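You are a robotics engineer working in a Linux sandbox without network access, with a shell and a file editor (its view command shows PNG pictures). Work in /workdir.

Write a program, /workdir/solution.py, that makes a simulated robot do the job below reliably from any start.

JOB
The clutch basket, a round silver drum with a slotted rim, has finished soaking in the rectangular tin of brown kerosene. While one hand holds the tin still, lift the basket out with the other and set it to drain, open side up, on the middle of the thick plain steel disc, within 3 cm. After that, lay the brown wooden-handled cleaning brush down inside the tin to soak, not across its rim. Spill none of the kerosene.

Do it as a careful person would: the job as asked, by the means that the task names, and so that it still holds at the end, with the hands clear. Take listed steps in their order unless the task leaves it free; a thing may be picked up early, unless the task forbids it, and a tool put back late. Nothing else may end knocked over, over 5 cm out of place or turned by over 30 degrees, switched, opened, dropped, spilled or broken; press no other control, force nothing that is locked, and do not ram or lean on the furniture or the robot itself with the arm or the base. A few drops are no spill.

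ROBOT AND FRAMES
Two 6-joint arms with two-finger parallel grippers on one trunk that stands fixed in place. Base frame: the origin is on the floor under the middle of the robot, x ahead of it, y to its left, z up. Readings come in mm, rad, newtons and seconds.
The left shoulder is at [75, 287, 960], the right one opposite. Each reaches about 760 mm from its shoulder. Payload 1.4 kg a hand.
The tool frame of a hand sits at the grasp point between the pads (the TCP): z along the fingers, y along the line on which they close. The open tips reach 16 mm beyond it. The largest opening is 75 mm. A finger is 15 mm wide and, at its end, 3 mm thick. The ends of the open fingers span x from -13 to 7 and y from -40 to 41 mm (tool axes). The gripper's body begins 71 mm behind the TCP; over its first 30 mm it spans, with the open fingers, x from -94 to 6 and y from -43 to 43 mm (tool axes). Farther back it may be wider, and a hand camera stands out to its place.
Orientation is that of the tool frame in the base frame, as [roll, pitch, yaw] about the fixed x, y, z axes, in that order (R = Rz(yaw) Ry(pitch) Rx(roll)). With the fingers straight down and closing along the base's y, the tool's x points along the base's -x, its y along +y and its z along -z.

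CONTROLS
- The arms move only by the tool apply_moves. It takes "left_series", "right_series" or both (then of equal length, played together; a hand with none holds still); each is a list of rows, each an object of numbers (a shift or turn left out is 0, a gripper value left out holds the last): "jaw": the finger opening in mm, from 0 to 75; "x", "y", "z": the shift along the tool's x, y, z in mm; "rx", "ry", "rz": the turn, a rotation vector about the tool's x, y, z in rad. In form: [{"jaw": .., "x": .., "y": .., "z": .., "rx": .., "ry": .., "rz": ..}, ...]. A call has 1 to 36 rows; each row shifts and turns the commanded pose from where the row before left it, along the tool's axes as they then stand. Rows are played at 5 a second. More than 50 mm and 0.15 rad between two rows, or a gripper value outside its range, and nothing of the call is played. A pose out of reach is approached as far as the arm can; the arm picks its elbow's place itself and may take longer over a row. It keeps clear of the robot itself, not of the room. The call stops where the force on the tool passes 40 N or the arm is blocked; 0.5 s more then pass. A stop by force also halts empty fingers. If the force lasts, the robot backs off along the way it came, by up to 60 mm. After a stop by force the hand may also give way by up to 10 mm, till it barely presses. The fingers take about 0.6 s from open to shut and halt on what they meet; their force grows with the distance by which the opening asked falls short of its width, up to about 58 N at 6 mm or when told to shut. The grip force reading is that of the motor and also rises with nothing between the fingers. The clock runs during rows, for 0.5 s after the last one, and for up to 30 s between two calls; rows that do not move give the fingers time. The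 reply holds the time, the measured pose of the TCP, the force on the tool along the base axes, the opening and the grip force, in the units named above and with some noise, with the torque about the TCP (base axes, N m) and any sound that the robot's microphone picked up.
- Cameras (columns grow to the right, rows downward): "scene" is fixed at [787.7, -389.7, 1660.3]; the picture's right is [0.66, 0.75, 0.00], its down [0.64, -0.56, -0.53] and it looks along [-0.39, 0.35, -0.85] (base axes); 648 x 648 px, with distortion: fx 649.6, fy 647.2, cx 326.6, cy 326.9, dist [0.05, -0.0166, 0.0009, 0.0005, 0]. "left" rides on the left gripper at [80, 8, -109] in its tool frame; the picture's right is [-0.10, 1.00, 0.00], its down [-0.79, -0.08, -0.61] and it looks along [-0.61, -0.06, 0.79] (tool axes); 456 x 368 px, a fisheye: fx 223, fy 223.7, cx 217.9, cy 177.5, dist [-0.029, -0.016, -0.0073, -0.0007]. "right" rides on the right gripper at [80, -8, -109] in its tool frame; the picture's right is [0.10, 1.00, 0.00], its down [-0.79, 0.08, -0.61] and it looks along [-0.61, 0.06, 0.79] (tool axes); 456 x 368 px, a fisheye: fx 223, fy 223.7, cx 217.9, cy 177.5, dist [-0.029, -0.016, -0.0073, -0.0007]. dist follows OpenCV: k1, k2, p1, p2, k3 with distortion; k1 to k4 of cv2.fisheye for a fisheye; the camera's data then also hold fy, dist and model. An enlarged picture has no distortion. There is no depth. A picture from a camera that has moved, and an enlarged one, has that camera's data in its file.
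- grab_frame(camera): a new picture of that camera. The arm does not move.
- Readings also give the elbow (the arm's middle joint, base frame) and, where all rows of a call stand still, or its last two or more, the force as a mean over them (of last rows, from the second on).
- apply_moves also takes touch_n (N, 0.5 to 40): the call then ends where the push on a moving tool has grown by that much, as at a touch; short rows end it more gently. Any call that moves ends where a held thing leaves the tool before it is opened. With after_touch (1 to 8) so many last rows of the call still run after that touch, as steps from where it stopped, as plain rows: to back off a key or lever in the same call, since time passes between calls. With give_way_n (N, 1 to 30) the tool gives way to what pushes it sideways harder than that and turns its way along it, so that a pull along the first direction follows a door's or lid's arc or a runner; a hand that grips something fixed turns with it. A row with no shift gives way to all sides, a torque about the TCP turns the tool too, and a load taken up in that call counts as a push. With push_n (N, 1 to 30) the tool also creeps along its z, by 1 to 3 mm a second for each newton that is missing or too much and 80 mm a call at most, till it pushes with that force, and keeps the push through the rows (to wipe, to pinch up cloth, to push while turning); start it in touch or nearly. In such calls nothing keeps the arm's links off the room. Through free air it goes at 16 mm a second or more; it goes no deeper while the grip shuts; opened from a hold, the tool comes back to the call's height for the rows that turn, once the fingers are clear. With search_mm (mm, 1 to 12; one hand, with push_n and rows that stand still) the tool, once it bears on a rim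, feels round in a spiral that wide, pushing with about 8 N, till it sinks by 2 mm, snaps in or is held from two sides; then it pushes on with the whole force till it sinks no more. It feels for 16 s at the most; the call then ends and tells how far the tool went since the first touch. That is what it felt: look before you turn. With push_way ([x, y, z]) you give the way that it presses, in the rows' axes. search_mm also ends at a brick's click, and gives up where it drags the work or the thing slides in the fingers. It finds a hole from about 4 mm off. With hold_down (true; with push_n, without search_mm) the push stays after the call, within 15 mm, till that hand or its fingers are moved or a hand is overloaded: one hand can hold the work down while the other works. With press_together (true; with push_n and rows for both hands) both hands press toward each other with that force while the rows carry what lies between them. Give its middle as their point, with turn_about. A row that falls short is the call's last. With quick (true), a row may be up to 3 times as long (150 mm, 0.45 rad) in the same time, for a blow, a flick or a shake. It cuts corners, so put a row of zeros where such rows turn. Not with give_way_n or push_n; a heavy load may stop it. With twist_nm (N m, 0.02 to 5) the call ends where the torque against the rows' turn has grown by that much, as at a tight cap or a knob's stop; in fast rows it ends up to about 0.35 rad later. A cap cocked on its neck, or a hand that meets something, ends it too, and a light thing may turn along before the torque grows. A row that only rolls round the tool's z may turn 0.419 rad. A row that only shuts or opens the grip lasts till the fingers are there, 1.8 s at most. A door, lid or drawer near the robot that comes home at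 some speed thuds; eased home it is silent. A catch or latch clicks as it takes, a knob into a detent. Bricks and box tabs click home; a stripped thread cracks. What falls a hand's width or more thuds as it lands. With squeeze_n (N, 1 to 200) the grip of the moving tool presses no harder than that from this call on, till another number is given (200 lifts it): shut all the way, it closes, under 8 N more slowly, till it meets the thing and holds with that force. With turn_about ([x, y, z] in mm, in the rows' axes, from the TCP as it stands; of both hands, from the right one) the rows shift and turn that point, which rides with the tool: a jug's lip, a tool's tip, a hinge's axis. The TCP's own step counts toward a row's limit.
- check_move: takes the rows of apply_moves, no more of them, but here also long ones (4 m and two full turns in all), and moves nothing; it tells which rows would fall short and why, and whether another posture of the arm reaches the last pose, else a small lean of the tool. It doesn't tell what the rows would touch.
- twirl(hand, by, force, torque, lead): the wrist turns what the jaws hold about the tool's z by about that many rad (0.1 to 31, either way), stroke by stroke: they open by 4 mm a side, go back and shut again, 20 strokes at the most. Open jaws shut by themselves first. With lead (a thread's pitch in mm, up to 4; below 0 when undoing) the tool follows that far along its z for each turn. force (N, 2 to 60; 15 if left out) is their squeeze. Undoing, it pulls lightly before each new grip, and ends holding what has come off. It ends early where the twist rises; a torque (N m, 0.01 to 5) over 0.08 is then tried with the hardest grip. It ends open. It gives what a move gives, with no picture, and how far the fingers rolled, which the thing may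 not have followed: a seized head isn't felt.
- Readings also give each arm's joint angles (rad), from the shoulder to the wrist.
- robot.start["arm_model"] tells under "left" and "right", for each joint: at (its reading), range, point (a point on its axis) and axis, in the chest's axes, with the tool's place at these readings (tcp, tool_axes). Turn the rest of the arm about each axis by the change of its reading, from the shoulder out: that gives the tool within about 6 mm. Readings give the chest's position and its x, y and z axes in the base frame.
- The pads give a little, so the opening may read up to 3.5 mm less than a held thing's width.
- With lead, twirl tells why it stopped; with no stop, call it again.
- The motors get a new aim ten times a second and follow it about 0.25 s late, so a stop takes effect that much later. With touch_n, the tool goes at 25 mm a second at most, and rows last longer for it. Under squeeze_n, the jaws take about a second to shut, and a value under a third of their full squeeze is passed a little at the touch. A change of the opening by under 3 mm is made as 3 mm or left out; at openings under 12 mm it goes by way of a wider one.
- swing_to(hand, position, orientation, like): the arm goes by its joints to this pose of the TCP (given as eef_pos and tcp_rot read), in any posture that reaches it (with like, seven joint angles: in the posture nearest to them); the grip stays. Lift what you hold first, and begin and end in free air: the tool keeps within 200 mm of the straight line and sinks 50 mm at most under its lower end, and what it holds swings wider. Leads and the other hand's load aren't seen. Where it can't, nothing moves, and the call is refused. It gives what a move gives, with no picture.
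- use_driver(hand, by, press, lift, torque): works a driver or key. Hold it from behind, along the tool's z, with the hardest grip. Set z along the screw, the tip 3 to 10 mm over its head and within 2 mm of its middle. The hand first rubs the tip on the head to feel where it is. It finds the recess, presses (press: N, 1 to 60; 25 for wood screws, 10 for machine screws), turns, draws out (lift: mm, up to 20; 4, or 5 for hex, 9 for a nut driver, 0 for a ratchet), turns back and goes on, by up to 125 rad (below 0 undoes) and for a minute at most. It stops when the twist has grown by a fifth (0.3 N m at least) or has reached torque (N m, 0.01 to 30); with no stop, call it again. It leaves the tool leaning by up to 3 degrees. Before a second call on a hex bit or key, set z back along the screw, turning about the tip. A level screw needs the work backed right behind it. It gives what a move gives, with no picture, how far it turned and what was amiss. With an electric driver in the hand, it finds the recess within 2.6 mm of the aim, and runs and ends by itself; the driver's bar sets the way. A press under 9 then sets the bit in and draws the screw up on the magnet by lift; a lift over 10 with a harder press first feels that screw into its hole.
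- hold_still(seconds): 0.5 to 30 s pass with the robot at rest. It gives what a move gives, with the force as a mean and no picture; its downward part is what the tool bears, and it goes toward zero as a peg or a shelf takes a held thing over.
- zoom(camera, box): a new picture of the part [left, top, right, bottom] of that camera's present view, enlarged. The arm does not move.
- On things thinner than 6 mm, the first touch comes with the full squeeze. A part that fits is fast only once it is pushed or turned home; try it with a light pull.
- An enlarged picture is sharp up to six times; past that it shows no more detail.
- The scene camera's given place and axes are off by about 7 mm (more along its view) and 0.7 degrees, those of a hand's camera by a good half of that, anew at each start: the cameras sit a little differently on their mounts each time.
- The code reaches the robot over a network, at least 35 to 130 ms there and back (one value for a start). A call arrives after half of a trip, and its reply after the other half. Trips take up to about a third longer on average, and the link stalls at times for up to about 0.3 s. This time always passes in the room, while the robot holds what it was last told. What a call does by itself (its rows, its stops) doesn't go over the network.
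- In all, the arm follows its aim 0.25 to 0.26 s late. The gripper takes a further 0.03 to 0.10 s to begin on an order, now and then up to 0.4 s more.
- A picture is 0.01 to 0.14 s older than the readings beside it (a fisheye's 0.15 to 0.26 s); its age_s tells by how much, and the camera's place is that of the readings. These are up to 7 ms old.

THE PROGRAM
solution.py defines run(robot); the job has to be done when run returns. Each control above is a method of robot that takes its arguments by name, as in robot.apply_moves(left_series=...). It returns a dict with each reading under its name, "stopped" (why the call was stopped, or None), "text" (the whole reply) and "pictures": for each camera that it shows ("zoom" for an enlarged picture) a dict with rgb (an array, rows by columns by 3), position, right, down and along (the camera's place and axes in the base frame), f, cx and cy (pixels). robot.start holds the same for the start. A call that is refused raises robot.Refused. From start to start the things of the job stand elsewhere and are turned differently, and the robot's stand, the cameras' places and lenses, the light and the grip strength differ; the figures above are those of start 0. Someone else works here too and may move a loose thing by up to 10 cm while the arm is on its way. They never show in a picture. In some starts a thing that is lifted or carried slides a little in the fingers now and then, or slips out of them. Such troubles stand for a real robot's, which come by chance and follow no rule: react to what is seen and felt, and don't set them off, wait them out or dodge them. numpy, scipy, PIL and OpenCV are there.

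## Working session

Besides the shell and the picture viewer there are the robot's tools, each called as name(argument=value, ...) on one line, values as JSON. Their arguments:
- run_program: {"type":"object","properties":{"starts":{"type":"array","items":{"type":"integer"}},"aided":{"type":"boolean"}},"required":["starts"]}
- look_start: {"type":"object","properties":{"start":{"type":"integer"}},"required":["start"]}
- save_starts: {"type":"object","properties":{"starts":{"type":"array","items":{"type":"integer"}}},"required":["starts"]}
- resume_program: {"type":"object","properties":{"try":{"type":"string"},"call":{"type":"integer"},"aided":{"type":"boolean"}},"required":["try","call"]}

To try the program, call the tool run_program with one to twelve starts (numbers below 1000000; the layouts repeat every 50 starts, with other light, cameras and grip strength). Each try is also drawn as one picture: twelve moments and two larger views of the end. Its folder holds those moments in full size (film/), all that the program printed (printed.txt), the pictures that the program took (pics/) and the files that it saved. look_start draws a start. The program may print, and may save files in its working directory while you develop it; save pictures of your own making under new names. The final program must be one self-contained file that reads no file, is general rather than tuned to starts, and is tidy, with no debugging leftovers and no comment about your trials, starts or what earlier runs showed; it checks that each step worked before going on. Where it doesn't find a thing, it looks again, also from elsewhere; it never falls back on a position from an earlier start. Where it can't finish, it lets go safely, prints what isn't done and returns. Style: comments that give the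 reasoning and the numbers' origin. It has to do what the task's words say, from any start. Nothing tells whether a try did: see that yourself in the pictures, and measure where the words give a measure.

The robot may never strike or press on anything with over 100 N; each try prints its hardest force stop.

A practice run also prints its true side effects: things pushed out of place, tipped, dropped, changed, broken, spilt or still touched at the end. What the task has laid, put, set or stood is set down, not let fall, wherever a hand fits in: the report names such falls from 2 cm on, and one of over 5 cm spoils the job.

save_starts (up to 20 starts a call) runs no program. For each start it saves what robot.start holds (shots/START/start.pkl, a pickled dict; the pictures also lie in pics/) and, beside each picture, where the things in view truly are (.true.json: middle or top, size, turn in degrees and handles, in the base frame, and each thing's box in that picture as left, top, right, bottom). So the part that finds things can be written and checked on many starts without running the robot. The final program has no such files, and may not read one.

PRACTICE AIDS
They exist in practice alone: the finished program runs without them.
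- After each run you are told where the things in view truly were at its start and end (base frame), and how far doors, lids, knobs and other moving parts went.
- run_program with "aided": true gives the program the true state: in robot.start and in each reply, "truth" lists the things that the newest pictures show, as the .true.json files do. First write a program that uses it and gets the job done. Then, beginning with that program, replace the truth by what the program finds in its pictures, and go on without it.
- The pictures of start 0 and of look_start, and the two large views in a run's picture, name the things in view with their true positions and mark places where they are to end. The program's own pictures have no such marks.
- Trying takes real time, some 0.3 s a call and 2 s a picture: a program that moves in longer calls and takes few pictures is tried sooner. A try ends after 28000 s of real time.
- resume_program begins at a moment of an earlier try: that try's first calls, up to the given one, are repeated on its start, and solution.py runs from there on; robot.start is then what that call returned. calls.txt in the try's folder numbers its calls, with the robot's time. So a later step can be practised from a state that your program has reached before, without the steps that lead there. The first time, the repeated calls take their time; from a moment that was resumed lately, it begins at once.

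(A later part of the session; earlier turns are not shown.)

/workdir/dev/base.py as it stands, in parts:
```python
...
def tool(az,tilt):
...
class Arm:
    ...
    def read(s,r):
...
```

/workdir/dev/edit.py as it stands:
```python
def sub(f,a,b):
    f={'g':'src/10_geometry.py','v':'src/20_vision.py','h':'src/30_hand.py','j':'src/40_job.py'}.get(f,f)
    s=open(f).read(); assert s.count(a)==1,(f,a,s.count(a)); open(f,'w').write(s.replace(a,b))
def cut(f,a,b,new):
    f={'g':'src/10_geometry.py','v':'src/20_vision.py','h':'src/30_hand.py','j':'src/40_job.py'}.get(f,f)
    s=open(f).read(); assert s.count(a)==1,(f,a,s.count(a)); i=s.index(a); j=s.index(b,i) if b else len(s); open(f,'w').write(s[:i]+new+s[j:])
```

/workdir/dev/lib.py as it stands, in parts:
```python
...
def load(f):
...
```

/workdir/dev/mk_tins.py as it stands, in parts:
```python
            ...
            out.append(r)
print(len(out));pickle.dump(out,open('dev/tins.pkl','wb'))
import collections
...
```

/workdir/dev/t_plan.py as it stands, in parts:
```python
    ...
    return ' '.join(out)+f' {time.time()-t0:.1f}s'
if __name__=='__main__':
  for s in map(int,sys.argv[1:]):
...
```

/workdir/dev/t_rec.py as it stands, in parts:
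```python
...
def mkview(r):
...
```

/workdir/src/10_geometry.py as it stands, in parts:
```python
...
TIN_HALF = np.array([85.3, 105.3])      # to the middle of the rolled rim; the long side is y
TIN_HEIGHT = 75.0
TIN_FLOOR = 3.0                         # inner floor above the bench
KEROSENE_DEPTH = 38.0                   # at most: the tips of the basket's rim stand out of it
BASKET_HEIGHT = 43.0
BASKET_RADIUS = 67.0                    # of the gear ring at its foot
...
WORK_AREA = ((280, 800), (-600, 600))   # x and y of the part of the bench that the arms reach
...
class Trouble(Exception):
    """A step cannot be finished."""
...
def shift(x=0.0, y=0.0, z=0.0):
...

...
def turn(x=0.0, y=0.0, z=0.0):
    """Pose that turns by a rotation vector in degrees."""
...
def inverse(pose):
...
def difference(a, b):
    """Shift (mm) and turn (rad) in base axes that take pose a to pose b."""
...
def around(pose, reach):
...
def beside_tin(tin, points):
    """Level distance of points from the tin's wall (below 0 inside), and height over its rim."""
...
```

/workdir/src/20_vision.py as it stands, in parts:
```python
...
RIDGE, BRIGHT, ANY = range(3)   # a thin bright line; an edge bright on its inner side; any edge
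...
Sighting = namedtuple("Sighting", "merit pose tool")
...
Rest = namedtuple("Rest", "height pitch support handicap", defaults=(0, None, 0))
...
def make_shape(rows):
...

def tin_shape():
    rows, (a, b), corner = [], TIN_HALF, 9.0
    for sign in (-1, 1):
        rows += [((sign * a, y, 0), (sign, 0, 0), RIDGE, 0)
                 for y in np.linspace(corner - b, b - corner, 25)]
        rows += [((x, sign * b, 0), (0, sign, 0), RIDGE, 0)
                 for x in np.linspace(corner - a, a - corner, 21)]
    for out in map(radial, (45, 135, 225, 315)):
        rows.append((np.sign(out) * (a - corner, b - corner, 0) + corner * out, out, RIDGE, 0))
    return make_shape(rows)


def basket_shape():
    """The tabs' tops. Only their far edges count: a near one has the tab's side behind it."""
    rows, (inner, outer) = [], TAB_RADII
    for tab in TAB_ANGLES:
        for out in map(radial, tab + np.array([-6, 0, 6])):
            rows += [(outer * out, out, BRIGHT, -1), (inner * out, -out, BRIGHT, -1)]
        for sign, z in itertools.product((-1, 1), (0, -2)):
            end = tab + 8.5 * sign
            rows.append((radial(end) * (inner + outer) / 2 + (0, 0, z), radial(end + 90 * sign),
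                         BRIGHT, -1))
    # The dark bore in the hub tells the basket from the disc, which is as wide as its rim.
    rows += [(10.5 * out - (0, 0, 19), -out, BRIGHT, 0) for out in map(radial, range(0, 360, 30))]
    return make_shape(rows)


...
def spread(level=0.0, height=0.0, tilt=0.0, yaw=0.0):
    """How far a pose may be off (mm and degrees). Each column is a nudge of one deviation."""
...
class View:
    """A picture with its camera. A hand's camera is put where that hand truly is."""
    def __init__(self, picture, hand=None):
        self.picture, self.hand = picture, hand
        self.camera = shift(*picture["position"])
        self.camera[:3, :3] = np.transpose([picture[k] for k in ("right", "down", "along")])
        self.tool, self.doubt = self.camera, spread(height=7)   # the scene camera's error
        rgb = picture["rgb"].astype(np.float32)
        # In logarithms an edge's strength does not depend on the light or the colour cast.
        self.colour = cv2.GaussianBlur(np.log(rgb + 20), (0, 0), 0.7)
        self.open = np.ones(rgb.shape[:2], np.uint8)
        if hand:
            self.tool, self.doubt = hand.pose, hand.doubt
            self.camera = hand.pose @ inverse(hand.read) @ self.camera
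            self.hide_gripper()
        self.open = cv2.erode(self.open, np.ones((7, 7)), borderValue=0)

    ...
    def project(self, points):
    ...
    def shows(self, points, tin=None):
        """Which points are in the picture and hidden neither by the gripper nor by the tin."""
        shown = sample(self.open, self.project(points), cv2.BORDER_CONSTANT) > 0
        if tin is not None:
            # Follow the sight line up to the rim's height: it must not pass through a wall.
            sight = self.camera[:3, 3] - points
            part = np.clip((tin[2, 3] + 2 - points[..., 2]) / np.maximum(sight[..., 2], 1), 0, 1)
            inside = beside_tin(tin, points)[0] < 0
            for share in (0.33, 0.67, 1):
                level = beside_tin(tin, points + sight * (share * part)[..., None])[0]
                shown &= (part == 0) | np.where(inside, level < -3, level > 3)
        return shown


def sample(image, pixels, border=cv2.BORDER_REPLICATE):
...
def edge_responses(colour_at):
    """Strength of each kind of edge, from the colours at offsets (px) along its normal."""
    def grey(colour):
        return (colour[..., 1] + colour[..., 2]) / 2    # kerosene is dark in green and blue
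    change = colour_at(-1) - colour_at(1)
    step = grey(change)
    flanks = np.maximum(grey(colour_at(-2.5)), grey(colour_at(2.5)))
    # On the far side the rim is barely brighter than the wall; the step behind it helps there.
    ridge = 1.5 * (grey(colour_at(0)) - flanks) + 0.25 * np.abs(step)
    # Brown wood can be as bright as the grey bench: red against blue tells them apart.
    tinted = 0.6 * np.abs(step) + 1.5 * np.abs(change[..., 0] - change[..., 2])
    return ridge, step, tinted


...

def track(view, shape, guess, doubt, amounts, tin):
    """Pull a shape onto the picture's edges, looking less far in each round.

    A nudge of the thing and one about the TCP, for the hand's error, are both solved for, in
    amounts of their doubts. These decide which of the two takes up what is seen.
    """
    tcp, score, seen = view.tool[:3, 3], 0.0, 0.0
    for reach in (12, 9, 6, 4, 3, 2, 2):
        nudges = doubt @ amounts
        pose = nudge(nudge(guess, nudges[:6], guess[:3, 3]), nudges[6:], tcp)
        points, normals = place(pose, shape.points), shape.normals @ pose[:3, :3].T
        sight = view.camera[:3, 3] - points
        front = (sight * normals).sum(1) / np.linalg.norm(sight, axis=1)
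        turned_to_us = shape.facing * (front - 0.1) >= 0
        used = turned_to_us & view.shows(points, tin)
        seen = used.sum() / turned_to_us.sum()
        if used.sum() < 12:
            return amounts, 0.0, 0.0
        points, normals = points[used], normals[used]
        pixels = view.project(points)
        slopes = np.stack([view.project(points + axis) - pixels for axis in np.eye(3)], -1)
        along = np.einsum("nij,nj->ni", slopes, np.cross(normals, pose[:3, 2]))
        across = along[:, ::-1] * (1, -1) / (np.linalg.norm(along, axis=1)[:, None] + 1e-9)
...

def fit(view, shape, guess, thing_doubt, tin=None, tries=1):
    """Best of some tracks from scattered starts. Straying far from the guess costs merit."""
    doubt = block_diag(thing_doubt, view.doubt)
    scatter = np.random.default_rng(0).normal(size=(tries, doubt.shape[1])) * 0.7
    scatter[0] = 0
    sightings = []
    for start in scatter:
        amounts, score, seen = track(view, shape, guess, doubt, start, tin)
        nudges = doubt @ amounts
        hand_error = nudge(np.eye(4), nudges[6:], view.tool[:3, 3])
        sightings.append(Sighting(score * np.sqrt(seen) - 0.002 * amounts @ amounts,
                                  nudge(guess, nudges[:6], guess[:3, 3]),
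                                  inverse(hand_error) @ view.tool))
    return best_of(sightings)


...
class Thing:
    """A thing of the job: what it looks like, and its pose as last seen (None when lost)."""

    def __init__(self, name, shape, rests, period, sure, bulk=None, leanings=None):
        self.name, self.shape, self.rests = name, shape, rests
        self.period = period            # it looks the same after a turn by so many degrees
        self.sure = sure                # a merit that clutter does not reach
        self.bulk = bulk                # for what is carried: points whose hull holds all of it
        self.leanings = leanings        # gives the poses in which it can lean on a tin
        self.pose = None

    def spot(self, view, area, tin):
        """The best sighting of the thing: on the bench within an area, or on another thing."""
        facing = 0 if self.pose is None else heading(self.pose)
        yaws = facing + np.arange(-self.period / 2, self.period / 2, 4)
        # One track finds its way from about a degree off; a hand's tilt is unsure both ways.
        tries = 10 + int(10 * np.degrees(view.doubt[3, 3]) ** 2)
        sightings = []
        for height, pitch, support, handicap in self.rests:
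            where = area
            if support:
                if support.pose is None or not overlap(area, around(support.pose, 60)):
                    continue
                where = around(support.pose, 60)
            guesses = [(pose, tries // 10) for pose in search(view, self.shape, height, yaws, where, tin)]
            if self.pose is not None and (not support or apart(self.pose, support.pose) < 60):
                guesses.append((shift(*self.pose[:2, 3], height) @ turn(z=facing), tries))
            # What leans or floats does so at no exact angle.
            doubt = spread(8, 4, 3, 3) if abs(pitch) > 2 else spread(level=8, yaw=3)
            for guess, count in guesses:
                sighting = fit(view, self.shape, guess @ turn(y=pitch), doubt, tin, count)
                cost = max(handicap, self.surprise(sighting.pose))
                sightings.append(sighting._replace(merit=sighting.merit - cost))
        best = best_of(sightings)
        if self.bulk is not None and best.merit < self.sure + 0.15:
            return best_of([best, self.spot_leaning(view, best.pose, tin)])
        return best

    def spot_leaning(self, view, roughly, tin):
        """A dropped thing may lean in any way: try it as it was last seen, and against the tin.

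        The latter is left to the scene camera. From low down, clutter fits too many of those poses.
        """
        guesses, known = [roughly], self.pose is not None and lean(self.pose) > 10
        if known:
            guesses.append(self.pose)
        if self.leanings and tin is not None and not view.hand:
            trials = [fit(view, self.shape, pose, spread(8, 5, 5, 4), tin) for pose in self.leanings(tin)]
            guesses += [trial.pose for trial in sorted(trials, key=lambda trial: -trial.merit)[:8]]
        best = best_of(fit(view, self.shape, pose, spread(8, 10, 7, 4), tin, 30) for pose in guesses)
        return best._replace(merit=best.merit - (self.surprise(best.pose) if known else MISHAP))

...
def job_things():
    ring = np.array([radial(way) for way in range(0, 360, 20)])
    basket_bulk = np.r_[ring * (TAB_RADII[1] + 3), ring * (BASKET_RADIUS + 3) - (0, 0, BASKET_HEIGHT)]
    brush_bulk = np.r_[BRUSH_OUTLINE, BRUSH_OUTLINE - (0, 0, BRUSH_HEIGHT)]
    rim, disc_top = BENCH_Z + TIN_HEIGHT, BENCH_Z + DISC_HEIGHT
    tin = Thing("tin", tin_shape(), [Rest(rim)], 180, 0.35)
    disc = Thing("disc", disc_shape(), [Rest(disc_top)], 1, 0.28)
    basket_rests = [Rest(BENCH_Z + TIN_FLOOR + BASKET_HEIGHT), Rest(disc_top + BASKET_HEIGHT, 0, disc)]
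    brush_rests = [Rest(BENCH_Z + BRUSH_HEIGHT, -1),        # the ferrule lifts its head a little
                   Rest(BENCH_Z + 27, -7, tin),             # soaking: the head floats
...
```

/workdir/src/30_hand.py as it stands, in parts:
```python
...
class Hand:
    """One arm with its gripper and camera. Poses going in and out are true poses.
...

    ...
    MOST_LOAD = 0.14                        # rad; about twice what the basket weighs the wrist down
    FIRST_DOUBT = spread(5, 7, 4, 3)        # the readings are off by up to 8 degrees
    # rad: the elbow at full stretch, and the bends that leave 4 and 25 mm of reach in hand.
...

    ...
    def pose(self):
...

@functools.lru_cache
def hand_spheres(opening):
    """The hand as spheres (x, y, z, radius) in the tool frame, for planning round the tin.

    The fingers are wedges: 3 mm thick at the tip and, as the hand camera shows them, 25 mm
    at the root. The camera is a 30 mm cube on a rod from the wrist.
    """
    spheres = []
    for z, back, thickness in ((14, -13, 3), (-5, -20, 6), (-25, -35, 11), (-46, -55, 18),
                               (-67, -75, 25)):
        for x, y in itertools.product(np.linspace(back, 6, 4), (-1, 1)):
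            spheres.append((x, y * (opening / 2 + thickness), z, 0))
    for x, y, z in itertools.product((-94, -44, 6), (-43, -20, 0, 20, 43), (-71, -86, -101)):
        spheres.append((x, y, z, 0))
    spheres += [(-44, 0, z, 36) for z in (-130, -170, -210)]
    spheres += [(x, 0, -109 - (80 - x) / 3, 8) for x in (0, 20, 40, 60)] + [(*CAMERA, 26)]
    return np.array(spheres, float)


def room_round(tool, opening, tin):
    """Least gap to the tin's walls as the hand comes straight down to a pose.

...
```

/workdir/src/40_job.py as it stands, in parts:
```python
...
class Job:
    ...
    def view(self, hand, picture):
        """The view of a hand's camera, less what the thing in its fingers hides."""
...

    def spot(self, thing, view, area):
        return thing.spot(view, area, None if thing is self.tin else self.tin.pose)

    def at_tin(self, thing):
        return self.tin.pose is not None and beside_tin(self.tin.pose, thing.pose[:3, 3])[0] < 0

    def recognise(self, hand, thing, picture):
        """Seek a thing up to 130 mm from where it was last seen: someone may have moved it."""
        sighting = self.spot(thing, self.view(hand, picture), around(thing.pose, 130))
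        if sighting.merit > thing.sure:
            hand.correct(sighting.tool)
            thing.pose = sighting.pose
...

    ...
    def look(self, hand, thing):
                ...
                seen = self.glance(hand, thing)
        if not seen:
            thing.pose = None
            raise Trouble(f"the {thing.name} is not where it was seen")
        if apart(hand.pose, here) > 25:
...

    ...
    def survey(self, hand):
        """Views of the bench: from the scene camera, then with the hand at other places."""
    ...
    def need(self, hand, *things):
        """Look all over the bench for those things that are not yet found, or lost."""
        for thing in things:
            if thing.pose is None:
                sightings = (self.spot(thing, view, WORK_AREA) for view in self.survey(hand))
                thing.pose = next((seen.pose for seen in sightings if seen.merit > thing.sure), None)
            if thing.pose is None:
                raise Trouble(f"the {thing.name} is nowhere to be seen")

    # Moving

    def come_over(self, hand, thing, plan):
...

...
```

View /workdir/dev/a.png

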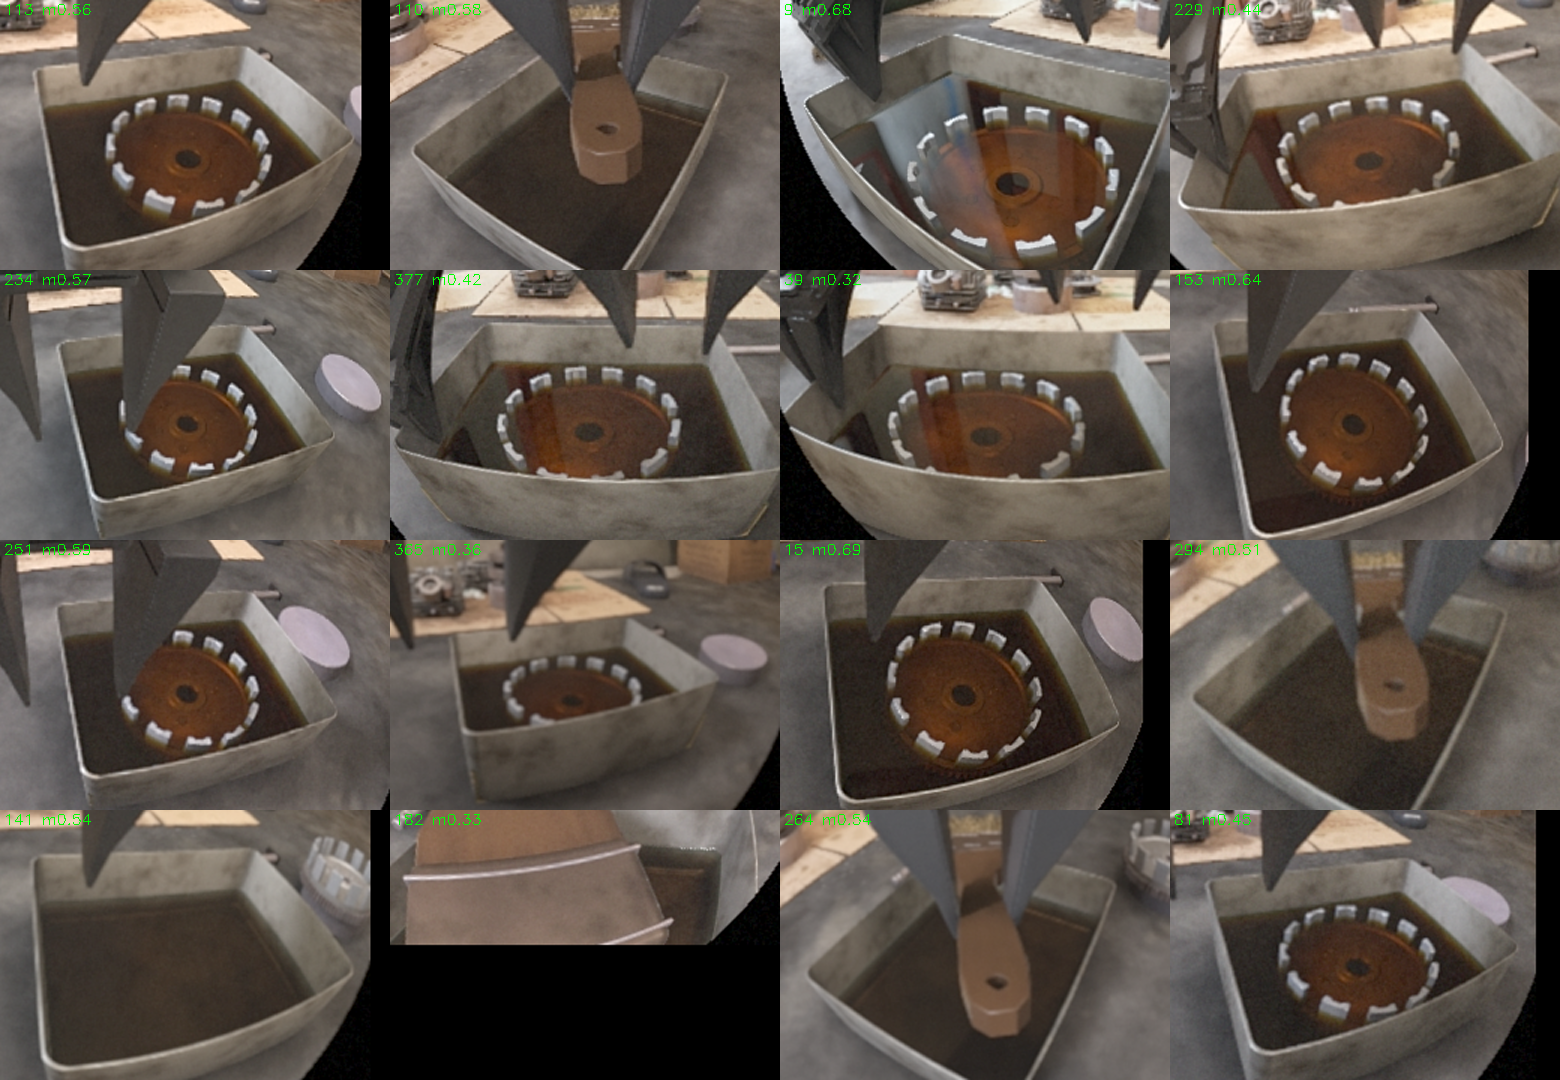

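```bash
cd /workdir && cp -r src dev/src_v5 && cat > dev/tinlib.py <<'E'
from t_rec import *
import lib
G=lib.__dict__
D=pickle.load(open('dev/tins.pkl','rb'))
DEG=np.array([1,1,1,57.3,57.3,57.3])
def rimpts():
    rows,(a,b),corner=[],TIN_HALF,9.0
    for sign in (-1,1):
        rows+=[((sign*a,y,0),(sign,0,0)) for y in np.linspace(corner-b,b-corner,25)]
        rows+=[((x,sign*b,0),(0,sign,0)) for x in np.linspace(corner-a,a-corner,21)]
    for out in map(radial,(45,135,225,315)): rows.append((np.sign(out)*(a-corner,b-corner,0)+corner*out,out))
    return [(np.array(p,float),np.array(o,float)) for p,o in rows]
def shape_of(far=None,kero=None,foot=None,every=1):
    rows=[]
    for i,(p,o) in enumerate(rimpts()):
        if far is None: rows.append((p,o,RIDGE,0))
        else: rows+=[(p,o,RIDGE,1),(p+far[0]*o+(0,0,far[1]),o,ANY,-1)]
        if kero and i%every==0: rows.append((p-1.5*o-(0,0,kero),-o,BRIGHT,1))
        if foot and i%every==0: rows.append((p-(0,0,foot),o,ANY,1))
    return make_shape(rows)
def shows(self,points,tin=None):
    shown=sample(self.open,self.project(points),cv2.BORDER_CONSTANT)>0
    if tin is not None:
        sight=self.camera[:3,3]-points
        part=np.clip((tin[2,3]+2-points[...,2])/np.maximum(sight[...,2],1),0,1)
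        level,height=beside_tin(tin,points);inside=level<0
        for share in (0.33,0.67,1):
            level=beside_tin(tin,points+sight*(share*part)[...,None])[0]
            shown&=(height>-3)|np.where(inside,level<-3,level>3)
    return shown
View.shows=shows
import inspect
src=open('src/20_vision.py').read();i=src.index('def track(');j=src.index('def fit(')
exec(src[i:j].replace('view.shows(points, tin)','view.shows(points, pose if tin is None else tin)'),G)
def truepose(r):
    T=r['truth']['tin'];return shift(*T['centre'][:2],835)@turn(z=T['yaw']+90)
def rawview(r):
    v=mkview(r);raw=View(r['picture']).camera
    v.tool=raw@inverse(v.camera)@v.tool;v.camera=raw;v.doubt=spread(5,10,4,3);return v
def hasbasket(r):
    T=r['truth'];return 'basket' in T and np.hypot(*np.subtract(T['basket']['centre'],T['tin']['centre'])[:2])<3 and T['basket']['centre'][2]<787
E
cat > dev/x.py <<'E'
from tinlib import *
from multiprocessing import Pool
# which kerosene depth fits best, given the rim (near ridge + far step)?
S=shape_of((1,1))
def one(i):
    r=D[i];v=mkview(r);v.doubt=spread(5,10,2,2);b=Sighting(*r['result'])
    old=fit(v,shape_of(),truepose(r),spread(),None,30)
    b=fit(v,S,truepose(r),spread(),None,30)
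    v.camera=b.tool@inverse(v.tool)@v.camera;v.tool=b.tool;v.doubt=spread()
    ms=[]
    for h in range(28,50):
        sh=make_shape([(p-1.5*o-(0,0,h),-o,BRIGHT,1) for p,o in rimpts()])
        ms.append(G['track'](v,sh,b.pose,block_diag(spread(),spread()),np.zeros(12),None)[1])
    return i,hasbasket(r),old.merit,b.merit,28+np.argmax(ms),max(ms),v.camera[2,3]-835
with Pool(2) as p: R=np.array(p.map(one,range(0,len(D),2)),float)
for k in (0,1):
    Q=R[R[:,1]==k];print('basket',k,len(Q),'old',np.percentile(Q[:,2],[5,25,50,75])*100,'new',np.percentile(Q[:,3],[5,25,50,75])*100,'depth',np.percentile(Q[:,4],[5,25,50,75,95]),'score',np.percentile(Q[:,5],[5,25,50,75])*100)
    for lo,hi in((40,90),(90,130),(130,200)):
        W=Q[(Q[:,6]>lo)&(Q[:,6]<=hi)]
        if len(W):print('   cam',lo,len(W),np.percentile(W[:,4],[5,25,50,75,95]))
E
time python3 dev/x.py
```

```text
basket 0 66 old [14.7 38.2 51.2 57.1] new [26.3 50.7 59.9 66.3] depth [34. 40. 42. 44. 46.] score [34.4 50.6 71.6 78.8]
   cam 40 7 [34. 34. 35. 35. 35.]
   cam 90 21 [34. 38. 42. 44. 46.]
   cam 130 38 [39.9 42.  43.  44.  45.1]
basket 1 125 old [ 9.8 26.6 35.6 45.8] new [23.3 50.7 59.  67.8] depth [34. 35. 37. 38. 46.] score [15.9 38.9 52.2 80.7]
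   cam 40 42 [34.  35.  36.  36.8 44.9]
   cam 90 50 [29.4 35.  37.  38.  46.1]
   cam 130 33 [35.  37.  37.  39.  48.4]
real	1m4.492s
user	2m0.178s
sys	0m0.746s
```

```bash
cd /workdir && cat > dev/tinref.py <<'E'
from tinlib import *
from multiprocessing import Pool
SF,SE=shape_of((1,1),37),shape_of((1,1),43)
def one(i):
    r=D[i];c=[]
    for S in ((SF,) if hasbasket(r) else (SF,SE)):
        for v,n in ((mkview(r),25),(rawview(r),100)):
            v.doubt=spread(8,12,2 if n==25 else 4,3)
            b=fit(v,S,truepose(r),spread(),None,n);c.append((b.merit,v,b,S))
    m,v,b,S=max(c,key=lambda x:x[0])
    v.camera=b.tool@inverse(v.tool)@v.camera;v.tool=b.tool;v.doubt=spread(15,15,4,4)
    b=fit(v,S,truepose(r),spread(),None,1)
    return b.merit,b.tool,S is SF
with Pool(2) as p: R=p.map(one,range(len(D)))
pickle.dump(R,open('dev/tinref.pkl','wb'))
print(np.percentile([r[0] for r in R],[1,5,10,25,50,75])*100)
import collections
g=collections.defaultdict(list)
for r,(m,t,f) in zip(D,R):
    if hasbasket(r): g[r['run'],'R' if r['next'] is not None else 'L'].append(np.r_[difference(rawview(r).tool,t)*DEG,m*100])
for k in sorted(g):
    a=np.array(g[k]);print(k,len(a),np.median(a,0),'sd',a.std(0)[:6])
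E
time python3 dev/tinref.py
```

```text
[33.5 45.  48.9 56.  63.7 72.2]
('015_start1', 'L') 3 [-4.8 15.1 -2.6 -0.1  2.7 -1.4 69.2] sd [1.  2.8 1.  0.3 0.3 0.1]
('015_start1', 'R') 2 [-9.3  1.9  3.  -2.9  1.   1.9 60.8] sd [1.  0.4 0.  0.1 0.2 0.1]
('015_start11', 'L') 3 [-0.3  6.3 -1.2  0.8 -1.   3.6 79.4] sd [0.4 1.1 0.  0.2 0.1 0.2]
('015_start11', 'R') 3 [-11.1   0.5   6.6   0.4   1.6   2.1  56.4] sd [0.3 0.6 0.4 0.  0.2 0.2]
('015_start12', 'L') 3 [-15.6  10.9  -4.5   0.1   3.8   1.6  77.4] sd [0.4 0.1 0.9 0.1 0.1 0. ]
('015_start12', 'R') 3 [-4.   0.6  2.4  1.   0.5  1.3 53. ] sd [1.5 2.  1.7 0.3 0.5 0.2]
('015_start2', 'L') 3 [-1.   1.1 -7.   2.   2.  -2.2 83.7] sd [0.3 0.9 0.5 0.1 0.1 0. ]
('015_start2', 'R') 5 [-10.3   3.9   5.7   4.7  -2.9  -1.5  56.1] sd [2.  1.4 1.  0.3 0.4 0.4]
('015_start27', 'L') 3 [-3.3  1.3  6.7  0.3 -1.7 -0.2 75.5] sd [0.1 0.9 1.  0.2 0.1 0. ]
('015_start27', 'R') 3 [-8.7 13.6  5.6  0.2 -1.2  2.6 51.8] sd [3.8 0.2 0.6 0.4 0.2 0.5]
('015_start3', 'L') 2 [-12.8   3.   10.5  -0.   -0.4   0.6  78.5] sd [0.4 0.9 0.2 0.1 0.  0.2]
('015_start3', 'R') 5 [-12.8   2.7  12.9   0.9  -0.7  -0.4  49.8] sd [5.4 7.6 1.8 0.9 0.5 1.4]
('015_start30', 'L') 3 [-9.1  6.2 -7.   2.2  2.8 -2.9 82.1] sd [0.5 0.7 1.4 0.2 0.1 0.2]
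('015_start30', 'R') 3 [-8.  -6.2  7.7  1.6 -1.6  0.7 50.6] sd [5.8 5.7 6.8 0.9 1.3 0.5]
('015_start32', 'L') 2 [-5.1  2.   5.6 -0.2 -1.  -1.2 79.1] sd [0.2 0.  0.3 0.1 0.1 0. ]
('015_start32', 'R') 3 [ 4.6 -3.8 -0.3 -4.5  1.3  3.2 54. ] sd [1.  0.4 0.7 0.1 0.3 0.1]
('019_start1', 'L') 4 [-5.9 13.4 -3.3 -0.   2.6 -1.4 67.3] sd [0.7 2.3 0.6 0.3 0.3 0.1]
('019_start1', 'R') 5 [-8.2  1.4  3.6 -2.8  1.3  1.8 59.3] sd [2.6 5.6 3.9 1.4 0.6 1.4]
('019_start10', 'L') 2 [ 0.5  2.7  3.6  2.2  2.2  0.1 76.2] sd [0.7 0.  1.3 0.2 0.3 0.1]
('019_start10', 'R') 4 [-2.   1.   0.4  1.1  0.4  2.7 57.8] sd [1.3 2.  1.5 0.2 0.7 0.4]
('019_start15', 'L') 3 [ 1.6  8.5 -1.2  0.3  2.2 -2.1 76.7] sd [0.5 2.8 0.2 0.1 0.3 0.1]
('019_start15', 'R') 18 [-4.5  3.2  9.2  6.  -3.7 -3.1 61. ] sd [1.2 1.3 0.5 0.2 0.1 0.3]
('019_start18', 'L') 2 [-6.9  0.4  7.2 -0.8 -2.   1.9 68.3] sd [0.5 0.5 0.4 0.3 0.2 0.2]
('019_start18', 'R') 3 [-1.  -5.1 -1.4 -3.1  3.1  0.9 55.6] sd [0.6 1.7 0.2 0.4 0.2 0.3]
('019_start20', 'L') 3 [-9.5  8.2  1.5  1.5  1.1 -2.  71.9] sd [0.8 3.  0.7 0.2 0.3 0.1]
('019_start20', 'R') 3 [ 1.6 -1.1  6.3  1.3 -0.5 -1.9 57.1] sd [0.4 1.7 1.5 0.6 0.4 0.4]
('019_start21', 'L') 3 [ 1.3  9.1  2.5  0.5  1.   0.4 77.7] sd [0.6 3.2 0.3 0.2 0.2 0. ]
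('019_start21', 'R') 3 [-6.6  4.6  4.  -2.3 -2.8  1.7 57.8] sd [1.  0.6 0.6 0.5 0.3 0.3]
('019_start22', 'L') 3 [-2.7  3.  -4.5  0.8 -0.4 -0.4 71.7] sd [0.6 1.2 1.2 0.2 0.1 0.2]
('019_start22', 'R') 2 [-0.  -5.7  0.7 -0.   2.7  2.6 52.9] sd [0.6 2.4 2.  0.6 0.4 0.3]
('019_start24', 'L') 2 [-6.  13.4  6.1  1.5  2.6 -1.9 76.2] sd [0.3 0.3 1.  0.1 0.  0. ]
('019_start24', 'R') 3 [-5.8 -6.9 -3.2 -3.7  2.9  1.7 40.6] sd [1.8 5.6 3.6 0.3 0.8 0.3]
('019_start28', 'L') 3 [-4.7  1.3  8.6 -3.7 -2.3  3.4 81.1] sd [0.9 1.1 0.2 0.1 0.2 0.1]
('019_start28', 'R') 2 [-14.7  -2.2  -0.1  -2.8   3.4   0.8  57.5] sd [1.1 0.6 1.8 0.5 0.2 0.5]
('019_start29', 'L') 2 [-1.  -4.   1.9  0.6 -2.9 -0.2 77.3] sd [0.1 0.4 0.1 0.1 0.  0. ]
('019_start29', 'R') 2 [-12.1   0.3   5.2  -1.1   0.   -0.7  59.8] sd [0.8 0.9 0.5 0.1 0.  0.1]
('019_start35', 'L') 2 [-9.5  4.4  5.3 -0.1 -0.2  1.2 76.3] sd [0.2 1.3 0.4 0.2 0.  0.3]
('019_start35', 'R') 2 [-13.1   8.    4.7  -0.6  -1.2   1.5  54.8] sd [0.6 1.7 2.3 0.3 0.5 0.3]
('019_start37', 'L') 2 [-2.6  1.6 10.2  2.5 -0.3 -1.1 75.8] sd [0.1 0.2 0.2 0.2 0.1 0. ]
('019_start37', 'R') 2 [ 1.8  3.3  5.6 -1.7  0.2  4.1 46.7] sd [0.2 0.  0.8 0.3 0.2 0.2]
('020_start0', 'L') 2 [-2.8  3.   7.2 -0.8 -1.7 -1.3 75.2] sd [0.3 0.2 0.3 0.2 0.1 0.1]
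('020_start0', 'R') 2 [-10.4   6.1   4.8  -0.6  -1.6   2.6  54.1] sd [1.  0.  0.9 0.1 0.3 0. ]
('020_start14', 'L') 2 [-8.9  6.   3.3  0.3  0.1  0.9 68.7] sd [0.3 0.4 0.3 0.4 0.2 0.3]
('020_start14', 'R') 2 [-1.3  1.6  4.1 -0.3 -0.7 -2.4 55.8] sd [0.2 0.8 1.6 0.2 0.1 0.2]
('020_start15', 'L') 3 [ 1.   8.3 -0.4  0.4  2.1 -2.1 77.3] sd [0.2 3.1 0.6 0.1 0.2 0.1]
('020_start15', 'R') 2 [-3.9  3.1  9.2  6.3 -3.4 -2.8 56.6] sd [0.7 1.6 2.  0.1 0.1 0.3]
('020_start16', 'L') 2 [-12.8   9.2   7.    1.1   2.3  -5.4  74. ] sd [0.7 1.1 1.2 0.3 0.2 0.1]
('020_start16', 'R') 3 [-4.3 -3.  -1.2 -0.1 -0.1 -2.9 59.6] sd [0.6 1.5 0.3 0.1 0.3 0.1]
('020_start21', 'L') 3 [ 0.7  6.7  2.1  0.6  1.   0.3 75.2] sd [0.4 3.  0.5 0.2 0.2 0. ]
('020_start21', 'R') 3 [-8.   4.9  4.3 -2.3 -2.8  1.8 57.7] sd [0.5 0.7 1.2 0.3 0.3 0.1]
('020_start24', 'L') 2 [-6.6 12.4  6.3  1.5  2.6 -2.1 71.4] sd [0.6 1.7 0.9 0.2 0.  0.1]
('020_start24', 'R') 3 [-2.9 -7.1 -4.9 -3.9  3.   1.7 42.3] sd [2.9 4.6 4.3 0.4 0.7 0.3]
('020_start4', 'L') 2 [-3.6  6.6  2.1 -0.8  1.2 -1.2 70.7] sd [0.6 0.2 1.3 0.  0.1 0.1]
('020_start4', 'R') 2 [-4.1  2.7  1.5 -0.2 -0.3 -2.5 58. ] sd [1.6 1.7 0.5 0.  0.4 0.1]
('020_start5', 'L') 2 [-8.   7.4  0.4  0.7  3.7  1.4 74.4] sd [0.2 0.  1.6 0.1 0.1 0. ]
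('020_start5', 'R') 2 [-4.7 -1.7  6.2  0.6  0.6 -1.  54.1] sd [0.5 0.5 0.4 0.1 0.2 0.1]
('020_start6', 'L') 2 [-0.2 19.5 -3.8 -1.   4.8  3.7 73.1] sd [0.4 0.2 1.  0.1 0.1 0. ]
('020_start6', 'R') 2 [-9.9 -5.  -0.4 -1.5  3.8  1.  58.5] sd [0.1 0.6 1.9 0.4 0.1 0.5]
('020_start7', 'L') 3 [-7.2  1.2 10.2  0.3 -2.5  0.5 75.9] sd [1.  0.2 0.4 0.2 0.1 0.1]
('020_start7', 'R') 2 [-5.3 -0.2 12.1 -0.8 -1.5  0.4 51.7] sd [0.1 0.6 0.7 0.1 0.2 0.1]
('020_start8', 'L') 3 [ 1.5  3.3  4.1 -1.7 -4.   0.7 65.1] sd [0.7 1.4 0.7 0.4 0.1 0.2]
('020_start8', 'R') 2 [-15.    5.5   1.6   0.   -1.4  -1.8  62.5] sd [0.8 1.8 0.1 0.3 0.2 0.3]
('020_start9', 'L') 2 [-4.2  8.7  2.5 -1.5  2.2 -2.7 70.4] sd [0.3 0.1 0.9 0.2 0.1 0.1]
('020_start9', 'R') 2 [-0.3  2.6  6.4  0.1 -0.2 -1.9 56.7] sd [0.4 1.1 0.9 0.2 0.2 0.3]
('022_start19', 'L') 3 [-11.3  -1.3  10.3  -0.8  -2.1  -0.9  75.1] sd [0.8 0.8 0.2 0.2 0.2 0. ]
('022_start19', 'R') 3 [-1.3 -9.6 -6.1 -2.6  2.4  0.  62. ] sd [0.9 0.5 2.4 0.2 0.4 0.3]
('022_start23', 'L') 3 [-7.   4.  12.3 -0.3 -1.4 -1.6 67.3] sd [2.  1.2 1.5 0.2 0.1 0. ]
('022_start23', 'R') 2 [-4.8 -1.3 -0.3 -2.7  1.   3.3 57.8] sd [0.8 1.1 0.8 0.2 0.2 0.3]
('022_start25', 'L') 4 [-9.9  5.  -0.2  2.   0.3  0.8 68.4] sd [0.5 1.5 1.1 0.1 0.3 0.1]
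('022_start25', 'R') 2 [-8.6  5.7  6.4  2.8 -1.3 -0.6 55.7] sd [0.2 0.2 0.8 0.2 0.1 0. ]
('022_start26', 'L') 3 [-6.2 11.1 -0.4  2.5  1.4 -2.4 68.1] sd [0.9 2.3 0.5 0.  0.1 0. ]
('022_start26', 'R') 3 [ -4.5 -10.6  -6.6  -0.5   4.   -0.3  63.7] sd [0.5 2.5 1.5 0.9 0.2 0.4]
('022_start31', 'L') 3 [ 1.7  4.8  4.5  0.2 -0.7 -1.7 72. ] sd [0.5 1.  0.6 0.2 0.1 0.1]
('022_start31', 'R') 2 [ 2.5 -2.7 -7.3 -2.6  6.7 -0.5 47. ] sd [ 0.2 15.1  2.3  0.1  0.1  0. ]
('022_start33', 'L') 2 [-7.  14.3 -5.8  1.8  2.7 -0.8 71.2] sd [0.2 1.2 1.  0.1 0.2 0.1]
('022_start33', 'R') 3 [  0.8 -11.6  -9.5  -5.5   4.9   1.   69.8] sd [1.1 1.5 2.1 0.2 0.3 0.1]
('022_start34', 'L') 20 [-2.1 -0.7 13.9 -5.  -4.   2.2 65. ] sd [1.9 1.6 1.9 0.6 0.5 0.2]
('022_start36', 'L') 3 [-0.5  6.6 -1.2 -0.4  1.3  2.9 68.4] sd [0.8 2.  0.5 0.2 0.1 0. ]
('022_start36', 'R') 2 [-8.1 -4.2  0.4 -1.3  1.7  2.5 59.6] sd [0.  0.4 0.6 0.3 0.1 0.2]
real	5m14.481s
user	9m55.598s
sys	0m2.447s
```

```bash
cd /workdir && cat > dev/tinbench.py <<'E'
from tinlib import *
from multiprocessing import Pool
REF=pickle.load(open('dev/tinref.pkl','rb'))
VAR={'old':lambda f:shape_of(),'step':lambda f:shape_of((1,1)),'kero':lambda f:shape_of((1,1),37 if f else 43),'k40':lambda f:shape_of((1,1),40),
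     'kero2':lambda f:shape_of((1,1),37 if f else 43,every=2),'foot':lambda f:shape_of((1,1),foot=75,every=2)}
def one(a):
    name,i=a;r=D[i];v=rawview(r);v.doubt=spread(7,8,4,3);g=np.random.default_rng(i)
    th=job_things()[0];th.shape=VAR[name](REF[i][2]);th.pose=shift(*g.normal(size=2)*9)@truepose(r)@turn(z=g.normal())
    b=th.spot(v,around(th.pose,130),None)
    e=difference(inverse(truepose(r))@REF[i][1],inverse(b.pose)@b.tool)*DEG
    return [i,b.merit,*e]
def report(name,R):
    err=np.linalg.norm(R[:,2:5],axis=1);bad=err>9
    print(name,'n',len(R),'bad',bad.sum(),'err50/90',np.percentile(err,[50,90]),'bias',np.median(R[:,2:8],0),'good merit 2/10/50',np.percentile(R[~bad,1],[2,10,50])*100,'bad merits',np.sort(R[bad,1])[::-1][:10]*100,flush=True)
if __name__=='__main__':
    idx=[i for i in range(0,len(D),3) if REF[i][0]>.45]
    for name in sys.argv[1:]:
        with Pool(2) as p: R=np.array(p.map(one,[(name,i) for i in idx]))
        np.save(f'dev/tb_{name}.npy',R);report(name,R)
E
time python3 dev/tinbench.py old step kero k40
```

```text
old n 122 bad 26 err50/90 [ 4.  14.7] bias [ 1.2 -2.2 -2.8 -0.1 -0.3 -0. ] good merit 2/10/50 [25.8 35.7 53.4] bad merits [57.1 52.4 48.4 43.7 43.5 39.3 35.6 34.4 34.3 33.6]
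step n 122 bad 11 err50/90 [1.9 7.7] bias [ 0.  -0.2 -0.4  0.2 -0.1  0.1] good merit 2/10/50 [47.3 53.6 68.1] bad merits [65.9 62.3 61.3 60.4 57.5 57.4 56.2 51.1 48.3 46.3]
kero n 122 bad 4 err50/90 [0.5 4.7] bias [ 0.1  0.  -0.2 -0.  -0.  -0. ] good merit 2/10/50 [45.8 50.8 64.8] bad merits [48.  45.8 44.6 38.7]
Still running in the background as job /tmp/bash_jobs.1000/5492fac0ca36 (pid 6586).
```

```bash
cd /workdir && tail -2 /tmp/bash_jobs.1000/5492fac0ca36/stdout; cat > dev/x.py <<'E'
from tinbench import *
for name in ('step','kero','k40'):
    R=np.load(f'dev/tb_{name}.npy');print(name)
    for q in R[np.linalg.norm(R[:,2:5],axis=1)>8]:
        r=D[int(q[0])];print('  ',int(q[0]),r['run'],r['n'],'R' if r['next'] is not None else 'L',hasbasket(r),f"cam{r['camera'][2,3]-835:.0f} ref{REF[int(q[0])][0]:.2f} m{q[1]:.2f}",q[2:])
E
python3 dev/x.py
```

```text
kero n 122 bad 4 err50/90 [0.5 4.7] bias [ 0.1  0.  -0.2 -0.  -0.  -0. ] good merit 2/10/50 [45.8 50.8 64.8] bad merits [48.  45.8 44.6 38.7]
k40 n 122 bad 7 err50/90 [2.7 6.1] bias [ 0.1  0.  -0.4 -0.   0.5  0. ] good merit 2/10/50 [40.8 45.2 59.4] bad merits [57.7 56.1 50.3 49.3 41.6 39.5 37.2]
step
   57 015_start3 8 R True cam92 ref0.46 m0.47 [ 7.6 -2.8 -3.6  1.3  0.1  0.1]
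   60 015_start3 14 R True cam54 ref0.55 m0.48 [ 14.6 -12.9 -10.6   0.6  -3.7   0.9]
   84 019_start1 8 R True cam56 ref0.55 m0.36 [ 9.9  1.6 -8.2  1.5 -2.4  1.5]
   96 019_start1 31 L True cam127 ref0.76 m0.60 [ -49.3 -164.     8.8   -1.9    1.8   90. ]
   117 019_start15 12 R True cam108 ref0.69 m0.66 [  8.1 -10.5 -11.9   0.    0.1   0. ]
   123 019_start15 26 R True cam58 ref0.50 m0.46 [ 7.8 -6.4 -7.  -2.7  1.5 -3.3]
   156 019_start21 7 R True cam128 ref0.65 m0.57 [ 7.3  0.3 -6.8  0.6  6.5  0.3]
   324 022_start25 8 R True cam130 ref0.64 m0.62 [ 12.2  -8.6 -15.5  -0.9   0.8  -0.9]
   354 022_start34 4 L True cam110 ref0.71 m0.56 [ 8.4 -0.5 -8.9 -0.1 -1.5  0.1]
   357 022_start34 7 L True cam146 ref0.66 m0.61 [13.5 -0.6 -4.  -1.   2.8 -2.2]
   363 022_start34 14 L True cam144 ref0.55 m0.51 [20.6 -0.6 -7.9 -1.7  4.6 -3.4]
   372 022_start34 25 L True cam147 ref0.66 m0.58 [13.7 -2.1 -7.8  0.4  1.7  0.2]
kero
   57 015_start3 8 R True cam92 ref0.46 m0.45 [ 6.1 -9.6 -1.7  1.6  0.9  1.1]
   60 015_start3 14 R True cam54 ref0.55 m0.39 [11.1 -9.3 -8.2  1.1 -2.7  1.9]
   363 022_start34 14 L True cam144 ref0.55 m0.46 [ 22.5  -1.8 -10.5  -1.8   4.   -4.1]
   369 022_start34 22 L True cam111 ref0.65 m0.58 [ 5.9  3.2 -5.8 -1.7  0.4 -0.8]
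   372 022_start34 25 L True cam147 ref0.66 m0.48 [12.7  0.2 -5.  -1.   2.3 -2.8]
k40
   57 015_start3 8 R True cam92 ref0.46 m0.40 [ 21.8  -2.8 -20.9   0.1  -1.3   0.1]
   60 015_start3 14 R True cam54 ref0.55 m0.37 [ 15.4  -9.4 -12.3   0.7  -1.2   0.9]
   93 019_start1 25 R False cam96 ref0.73 m0.58 [  5.3  -9.1 -10.7  -0.2  -1.3  -0.1]
   231 020_start15 15 L False cam118 ref0.81 m0.50 [  0.1 -26.9  -5.6   2.4  -2.8   3.5]
   312 022_start23 4 L True cam109 ref0.67 m0.56 [ 6.3 -0.6 -7.  -0.2 -1.4  0.1]
   363 022_start34 14 L True cam144 ref0.55 m0.42 [19.9 -1.3 -7.3 -1.5  4.7 -3.1]
   372 022_start34 25 L True cam147 ref0.66 m0.49 [11.5  5.5 -0.5 -1.2  3.2 -2.4]
```

```bash
cd /workdir && cat > dev/x.py <<'E'
from edit import *
sub('g','''KEROSENE_DEPTH = 38.0                   # at most: the tips of the basket's rim stand out of it
''','''KEROSENE_DEPTH = 38.0                   # with the basket in it
KEROSENE_DROP = 6.0                     # when the basket is taken out
''')
cut('v','def tin_shape():','def basket_shape','''@functools.lru_cache
def tin_shape(kerosene_depth):
    """The rim, and the dark kerosene's edge on those walls whose inner side is seen.

    The near rim is a bright line. The far one is only the end of the wall behind it, and so
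    foreshortened in a hand's picture that it takes the kerosene's edge to fix the distance.
    """
    (a, b), corner = TIN_HALF, 9.0
    rim = [(np.sign(out) * (a - corner, b - corner, 0) + corner * out, out)
           for out in map(radial, (45, 135, 225, 315))]
    for sign in (-1, 1):
        rim += [((sign * a, y, 0), (sign, 0, 0)) for y in np.linspace(corner - b, b - corner, 25)]
        rim += [((x, sign * b, 0), (0, sign, 0)) for x in np.linspace(corner - a, a - corner, 21)]
    rows = []
    for point, out in np.array(rim):
        rows += [(point, out, RIDGE, 1), (point + out + (0, 0, 1), out, ANY, -1),
                 (point - 1.5 * out - (0, 0, TIN_HEIGHT - kerosene_depth), -out, BRIGHT, 1)]
    return make_shape(rows)


''')
sub('v','spread(height=7)   # the scene','spread(height=12)  # the scene')
sub('v','''            inside = beside_tin(tin, points)[0] < 0
            for share in (0.33, 0.67, 1):
                level = beside_tin(tin, points + sight * (share * part)[..., None])[0]
                shown &= (part == 0) | np.where(inside, level < -3, level > 3)
''','''            start, height = beside_tin(tin, points)
            for share in (0.33, 0.67, 1):
                level = beside_tin(tin, points + sight * (share * part)[..., None])[0]
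                shown &= (height > -3) | (level * np.sign(start) > 3)
''')
sub('v','''    amounts of their doubts. These decide which of the two takes up what is seen.
''','''    amounts of their doubts. These decide which of the two takes up what is seen. The tin's pose
    tells what its walls hide; it is None where the shape is the tin's own.
''')
sub('v','view.shows(points, tin)\n','view.shows(points, pose if tin is None else tin)\n')
sub('v','''    # On the far side the rim is barely brighter than the wall; the step behind it helps there.
''','''    # A rim may be barely brighter than its wall; the step behind it helps then.
''')
sub('v','Thing("tin", tin_shape(), [Rest(rim)], 180, 0.35)','Thing("tin", tin_shape(KEROSENE_DEPTH), [Rest(rim)], 180, 0.4)')
sub('v','its pose as last seen (None when lost)','its pose as last seen')
sub('v','''        self.pose = None

    def spot''','''        self.pose, self.lost = None, True

    def spot''')
sub('v','if support.pose is None or not overlap','if not overlap')
sub('v','if self.leanings and tin is not None and not view.hand','if self.leanings and not view.hand')
sub('h','spread(5, 7, 4, 3)        # the readings are off by up to 8 degrees','spread(7, 8, 4, 3)        # the readings are off by up to 20 mm and 8 degrees')
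cut('j','    def spot(self','    def recognise','''    def spot(self, thing, view, area):
        if thing is not self.tin:
            return thing.spot(view, area, self.tin.pose)
        drained = self.basket.pose is not None and not self.at_tin(self.basket)
        thing.shape = tin_shape(KEROSENE_DEPTH - drained * KEROSENE_DROP)
        return thing.spot(view, area, None)

    def at_tin(self, thing):
        return beside_tin(self.tin.pose, thing.pose[:3, 3])[0] < 0

''')
sub('j','''        if not seen:
            thing.pose = None
            raise''','''        thing.lost = not seen
        if thing.lost:
            raise''')
cut('j','''        for thing in things:
            if thing.pose is None:''','    # Moving','''        for thing in things:
            if thing.lost:
                sightings = (self.spot(thing, view, WORK_AREA) for view in self.survey(hand))
                seen = next((seen for seen in sightings if seen.merit > thing.sure), None)
                if seen is None:
                    raise Trouble(f"the {thing.name} is nowhere to be seen")
                thing.pose, thing.lost = seen.pose, False

''')
E
cd dev && cp x.py /tmp/e.py && cd .. && PYTHONPATH=dev python3 /tmp/e.py && grep -n "is None\|is not None" src/*.py | cut -c1-150
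cat > dev/tinbench2.py <<'E'
from t_rec import *
import lib
from multiprocessing import Pool
G=lib.__dict__
D=pickle.load(open('dev/tins.pkl','rb'));REF=pickle.load(open('dev/tinref.pkl','rb'))
DEG=np.array([1,1,1,57.3,57.3,57.3])
def truepose(r):
    T=r['truth']['tin'];return shift(*T['centre'][:2],835)@turn(z=T['yaw']+90)
def rawview(r):
    v=mkview(r);raw=View(r['picture']).camera
    v.tool=raw@inverse(v.camera)@v.tool;v.camera=raw;v.doubt=Hand.FIRST_DOUBT;return v
def hasbasket(r):
    T=r['truth'];return 'basket' in T and np.hypot(*np.subtract(T['basket']['centre'],T['tin']['centre'])[:2])<3 and T['basket']['centre'][2]<787
def one(i):
    r=D[i];v=rawview(r);g=np.random.default_rng(i);t0=time.process_time()
    th=job_things()[0];th.shape=tin_shape(38. if REF[i][2] else 32.);th.pose=shift(*g.normal(size=2)*9)@truepose(r)@turn(z=g.normal())
    b=th.spot(v,around(th.pose,130),None)
    e=difference(inverse(truepose(r))@REF[i][1],inverse(b.pose)@b.tool)*DEG
    return [i,b.merit,*e,time.process_time()-t0]
def report(R):
    err=np.linalg.norm(R[:,2:5],axis=1);bad=err>8
    print('n',len(R),'bad',bad.sum(),'err50/90',np.percentile(err,[50,90]),'good merit 2/10/50',np.percentile(R[~bad,1],[2,10,50])*100,'cpu',R[:,-1].mean(),flush=True)
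    for q in R[bad]:
        r=D[int(q[0])];print('  ',int(q[0]),r['run'],r['n'],'R' if r['next'] is not None else 'L',hasbasket(r),f"cam{r['camera'][2,3]-835:.0f} ref{REF[int(q[0])][0]:.2f} m{q[1]:.2f}",q[2:8])
if __name__=='__main__':
    idx=[i for i in range(int(sys.argv[1]),len(D),3) if REF[i][0]>.45]
    with Pool(2) as p: report(np.array(p.map(one,idx,1)))
E
time python3 dev/tinbench2.py 1
```

```text
src/20_vision.py:144:        if tin is not None:
src/20_vision.py:192:    tells what its walls hide; it is None where the shape is the tin's own.
src/20_vision.py:202:        used = turned_to_us & view.shows(points, pose if tin is None else tin)
src/20_vision.py:307:        facing = 0 if self.pose is None else heading(self.pose)
src/20_vision.py:319:            if self.pose is not None and (not support or apart(self.pose, support.pose) < 60):
src/20_vision.py:328:        if self.bulk is not None and best.merit < self.sure + 0.15:
src/20_vision.py:337:        guesses, known = [roughly], self.pose is not None and lean(self.pose) > 10
src/20_vision.py:351:        known = self.pose is not None and apart(pose, self.pose) < 30 and angle(pose, self.pose) < 20
src/30_hand.py:114:        height = max(0.0, CLEAR_Z - pose[2, 3]) if height is None else height
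src/40_job.py:34:    if best is None:
src/40_job.py:212:        drained = self.basket.pose is not None and not self.at_tin(self.basket)
src/40_job.py:276:                if seen is None:
n 121 bad 5 err50/90 [0.6 4. ] good merit 2/10/50 [45.4 51.9 64.2] cpu 2.5127266359586775
   40 015_start2 13 R True cam95 ref0.56 m0.51 [10.5  3.4  2.1 -0.5  2.6 -1. ]
   58 015_start3 10 R True cam52 ref0.46 m0.38 [11.5 -2.3 -4.1  1.4  0.7  1.6]
   358 022_start34 8 L True cam144 ref0.55 m0.41 [-13.7  -0.7  -5.5  -0.8   1.   -1.6]
   367 022_start34 19 L True cam144 ref0.66 m0.50 [13.3  0.8 -6.  -1.3  2.1 -2.8]
   370 022_start34 23 L True cam111 ref0.68 m0.58 [  5.7 -13.8  -6.2   0.5  -0.8   0.9]
real	2m34.406s
user	5m2.727s
sys	0m2.559s
```

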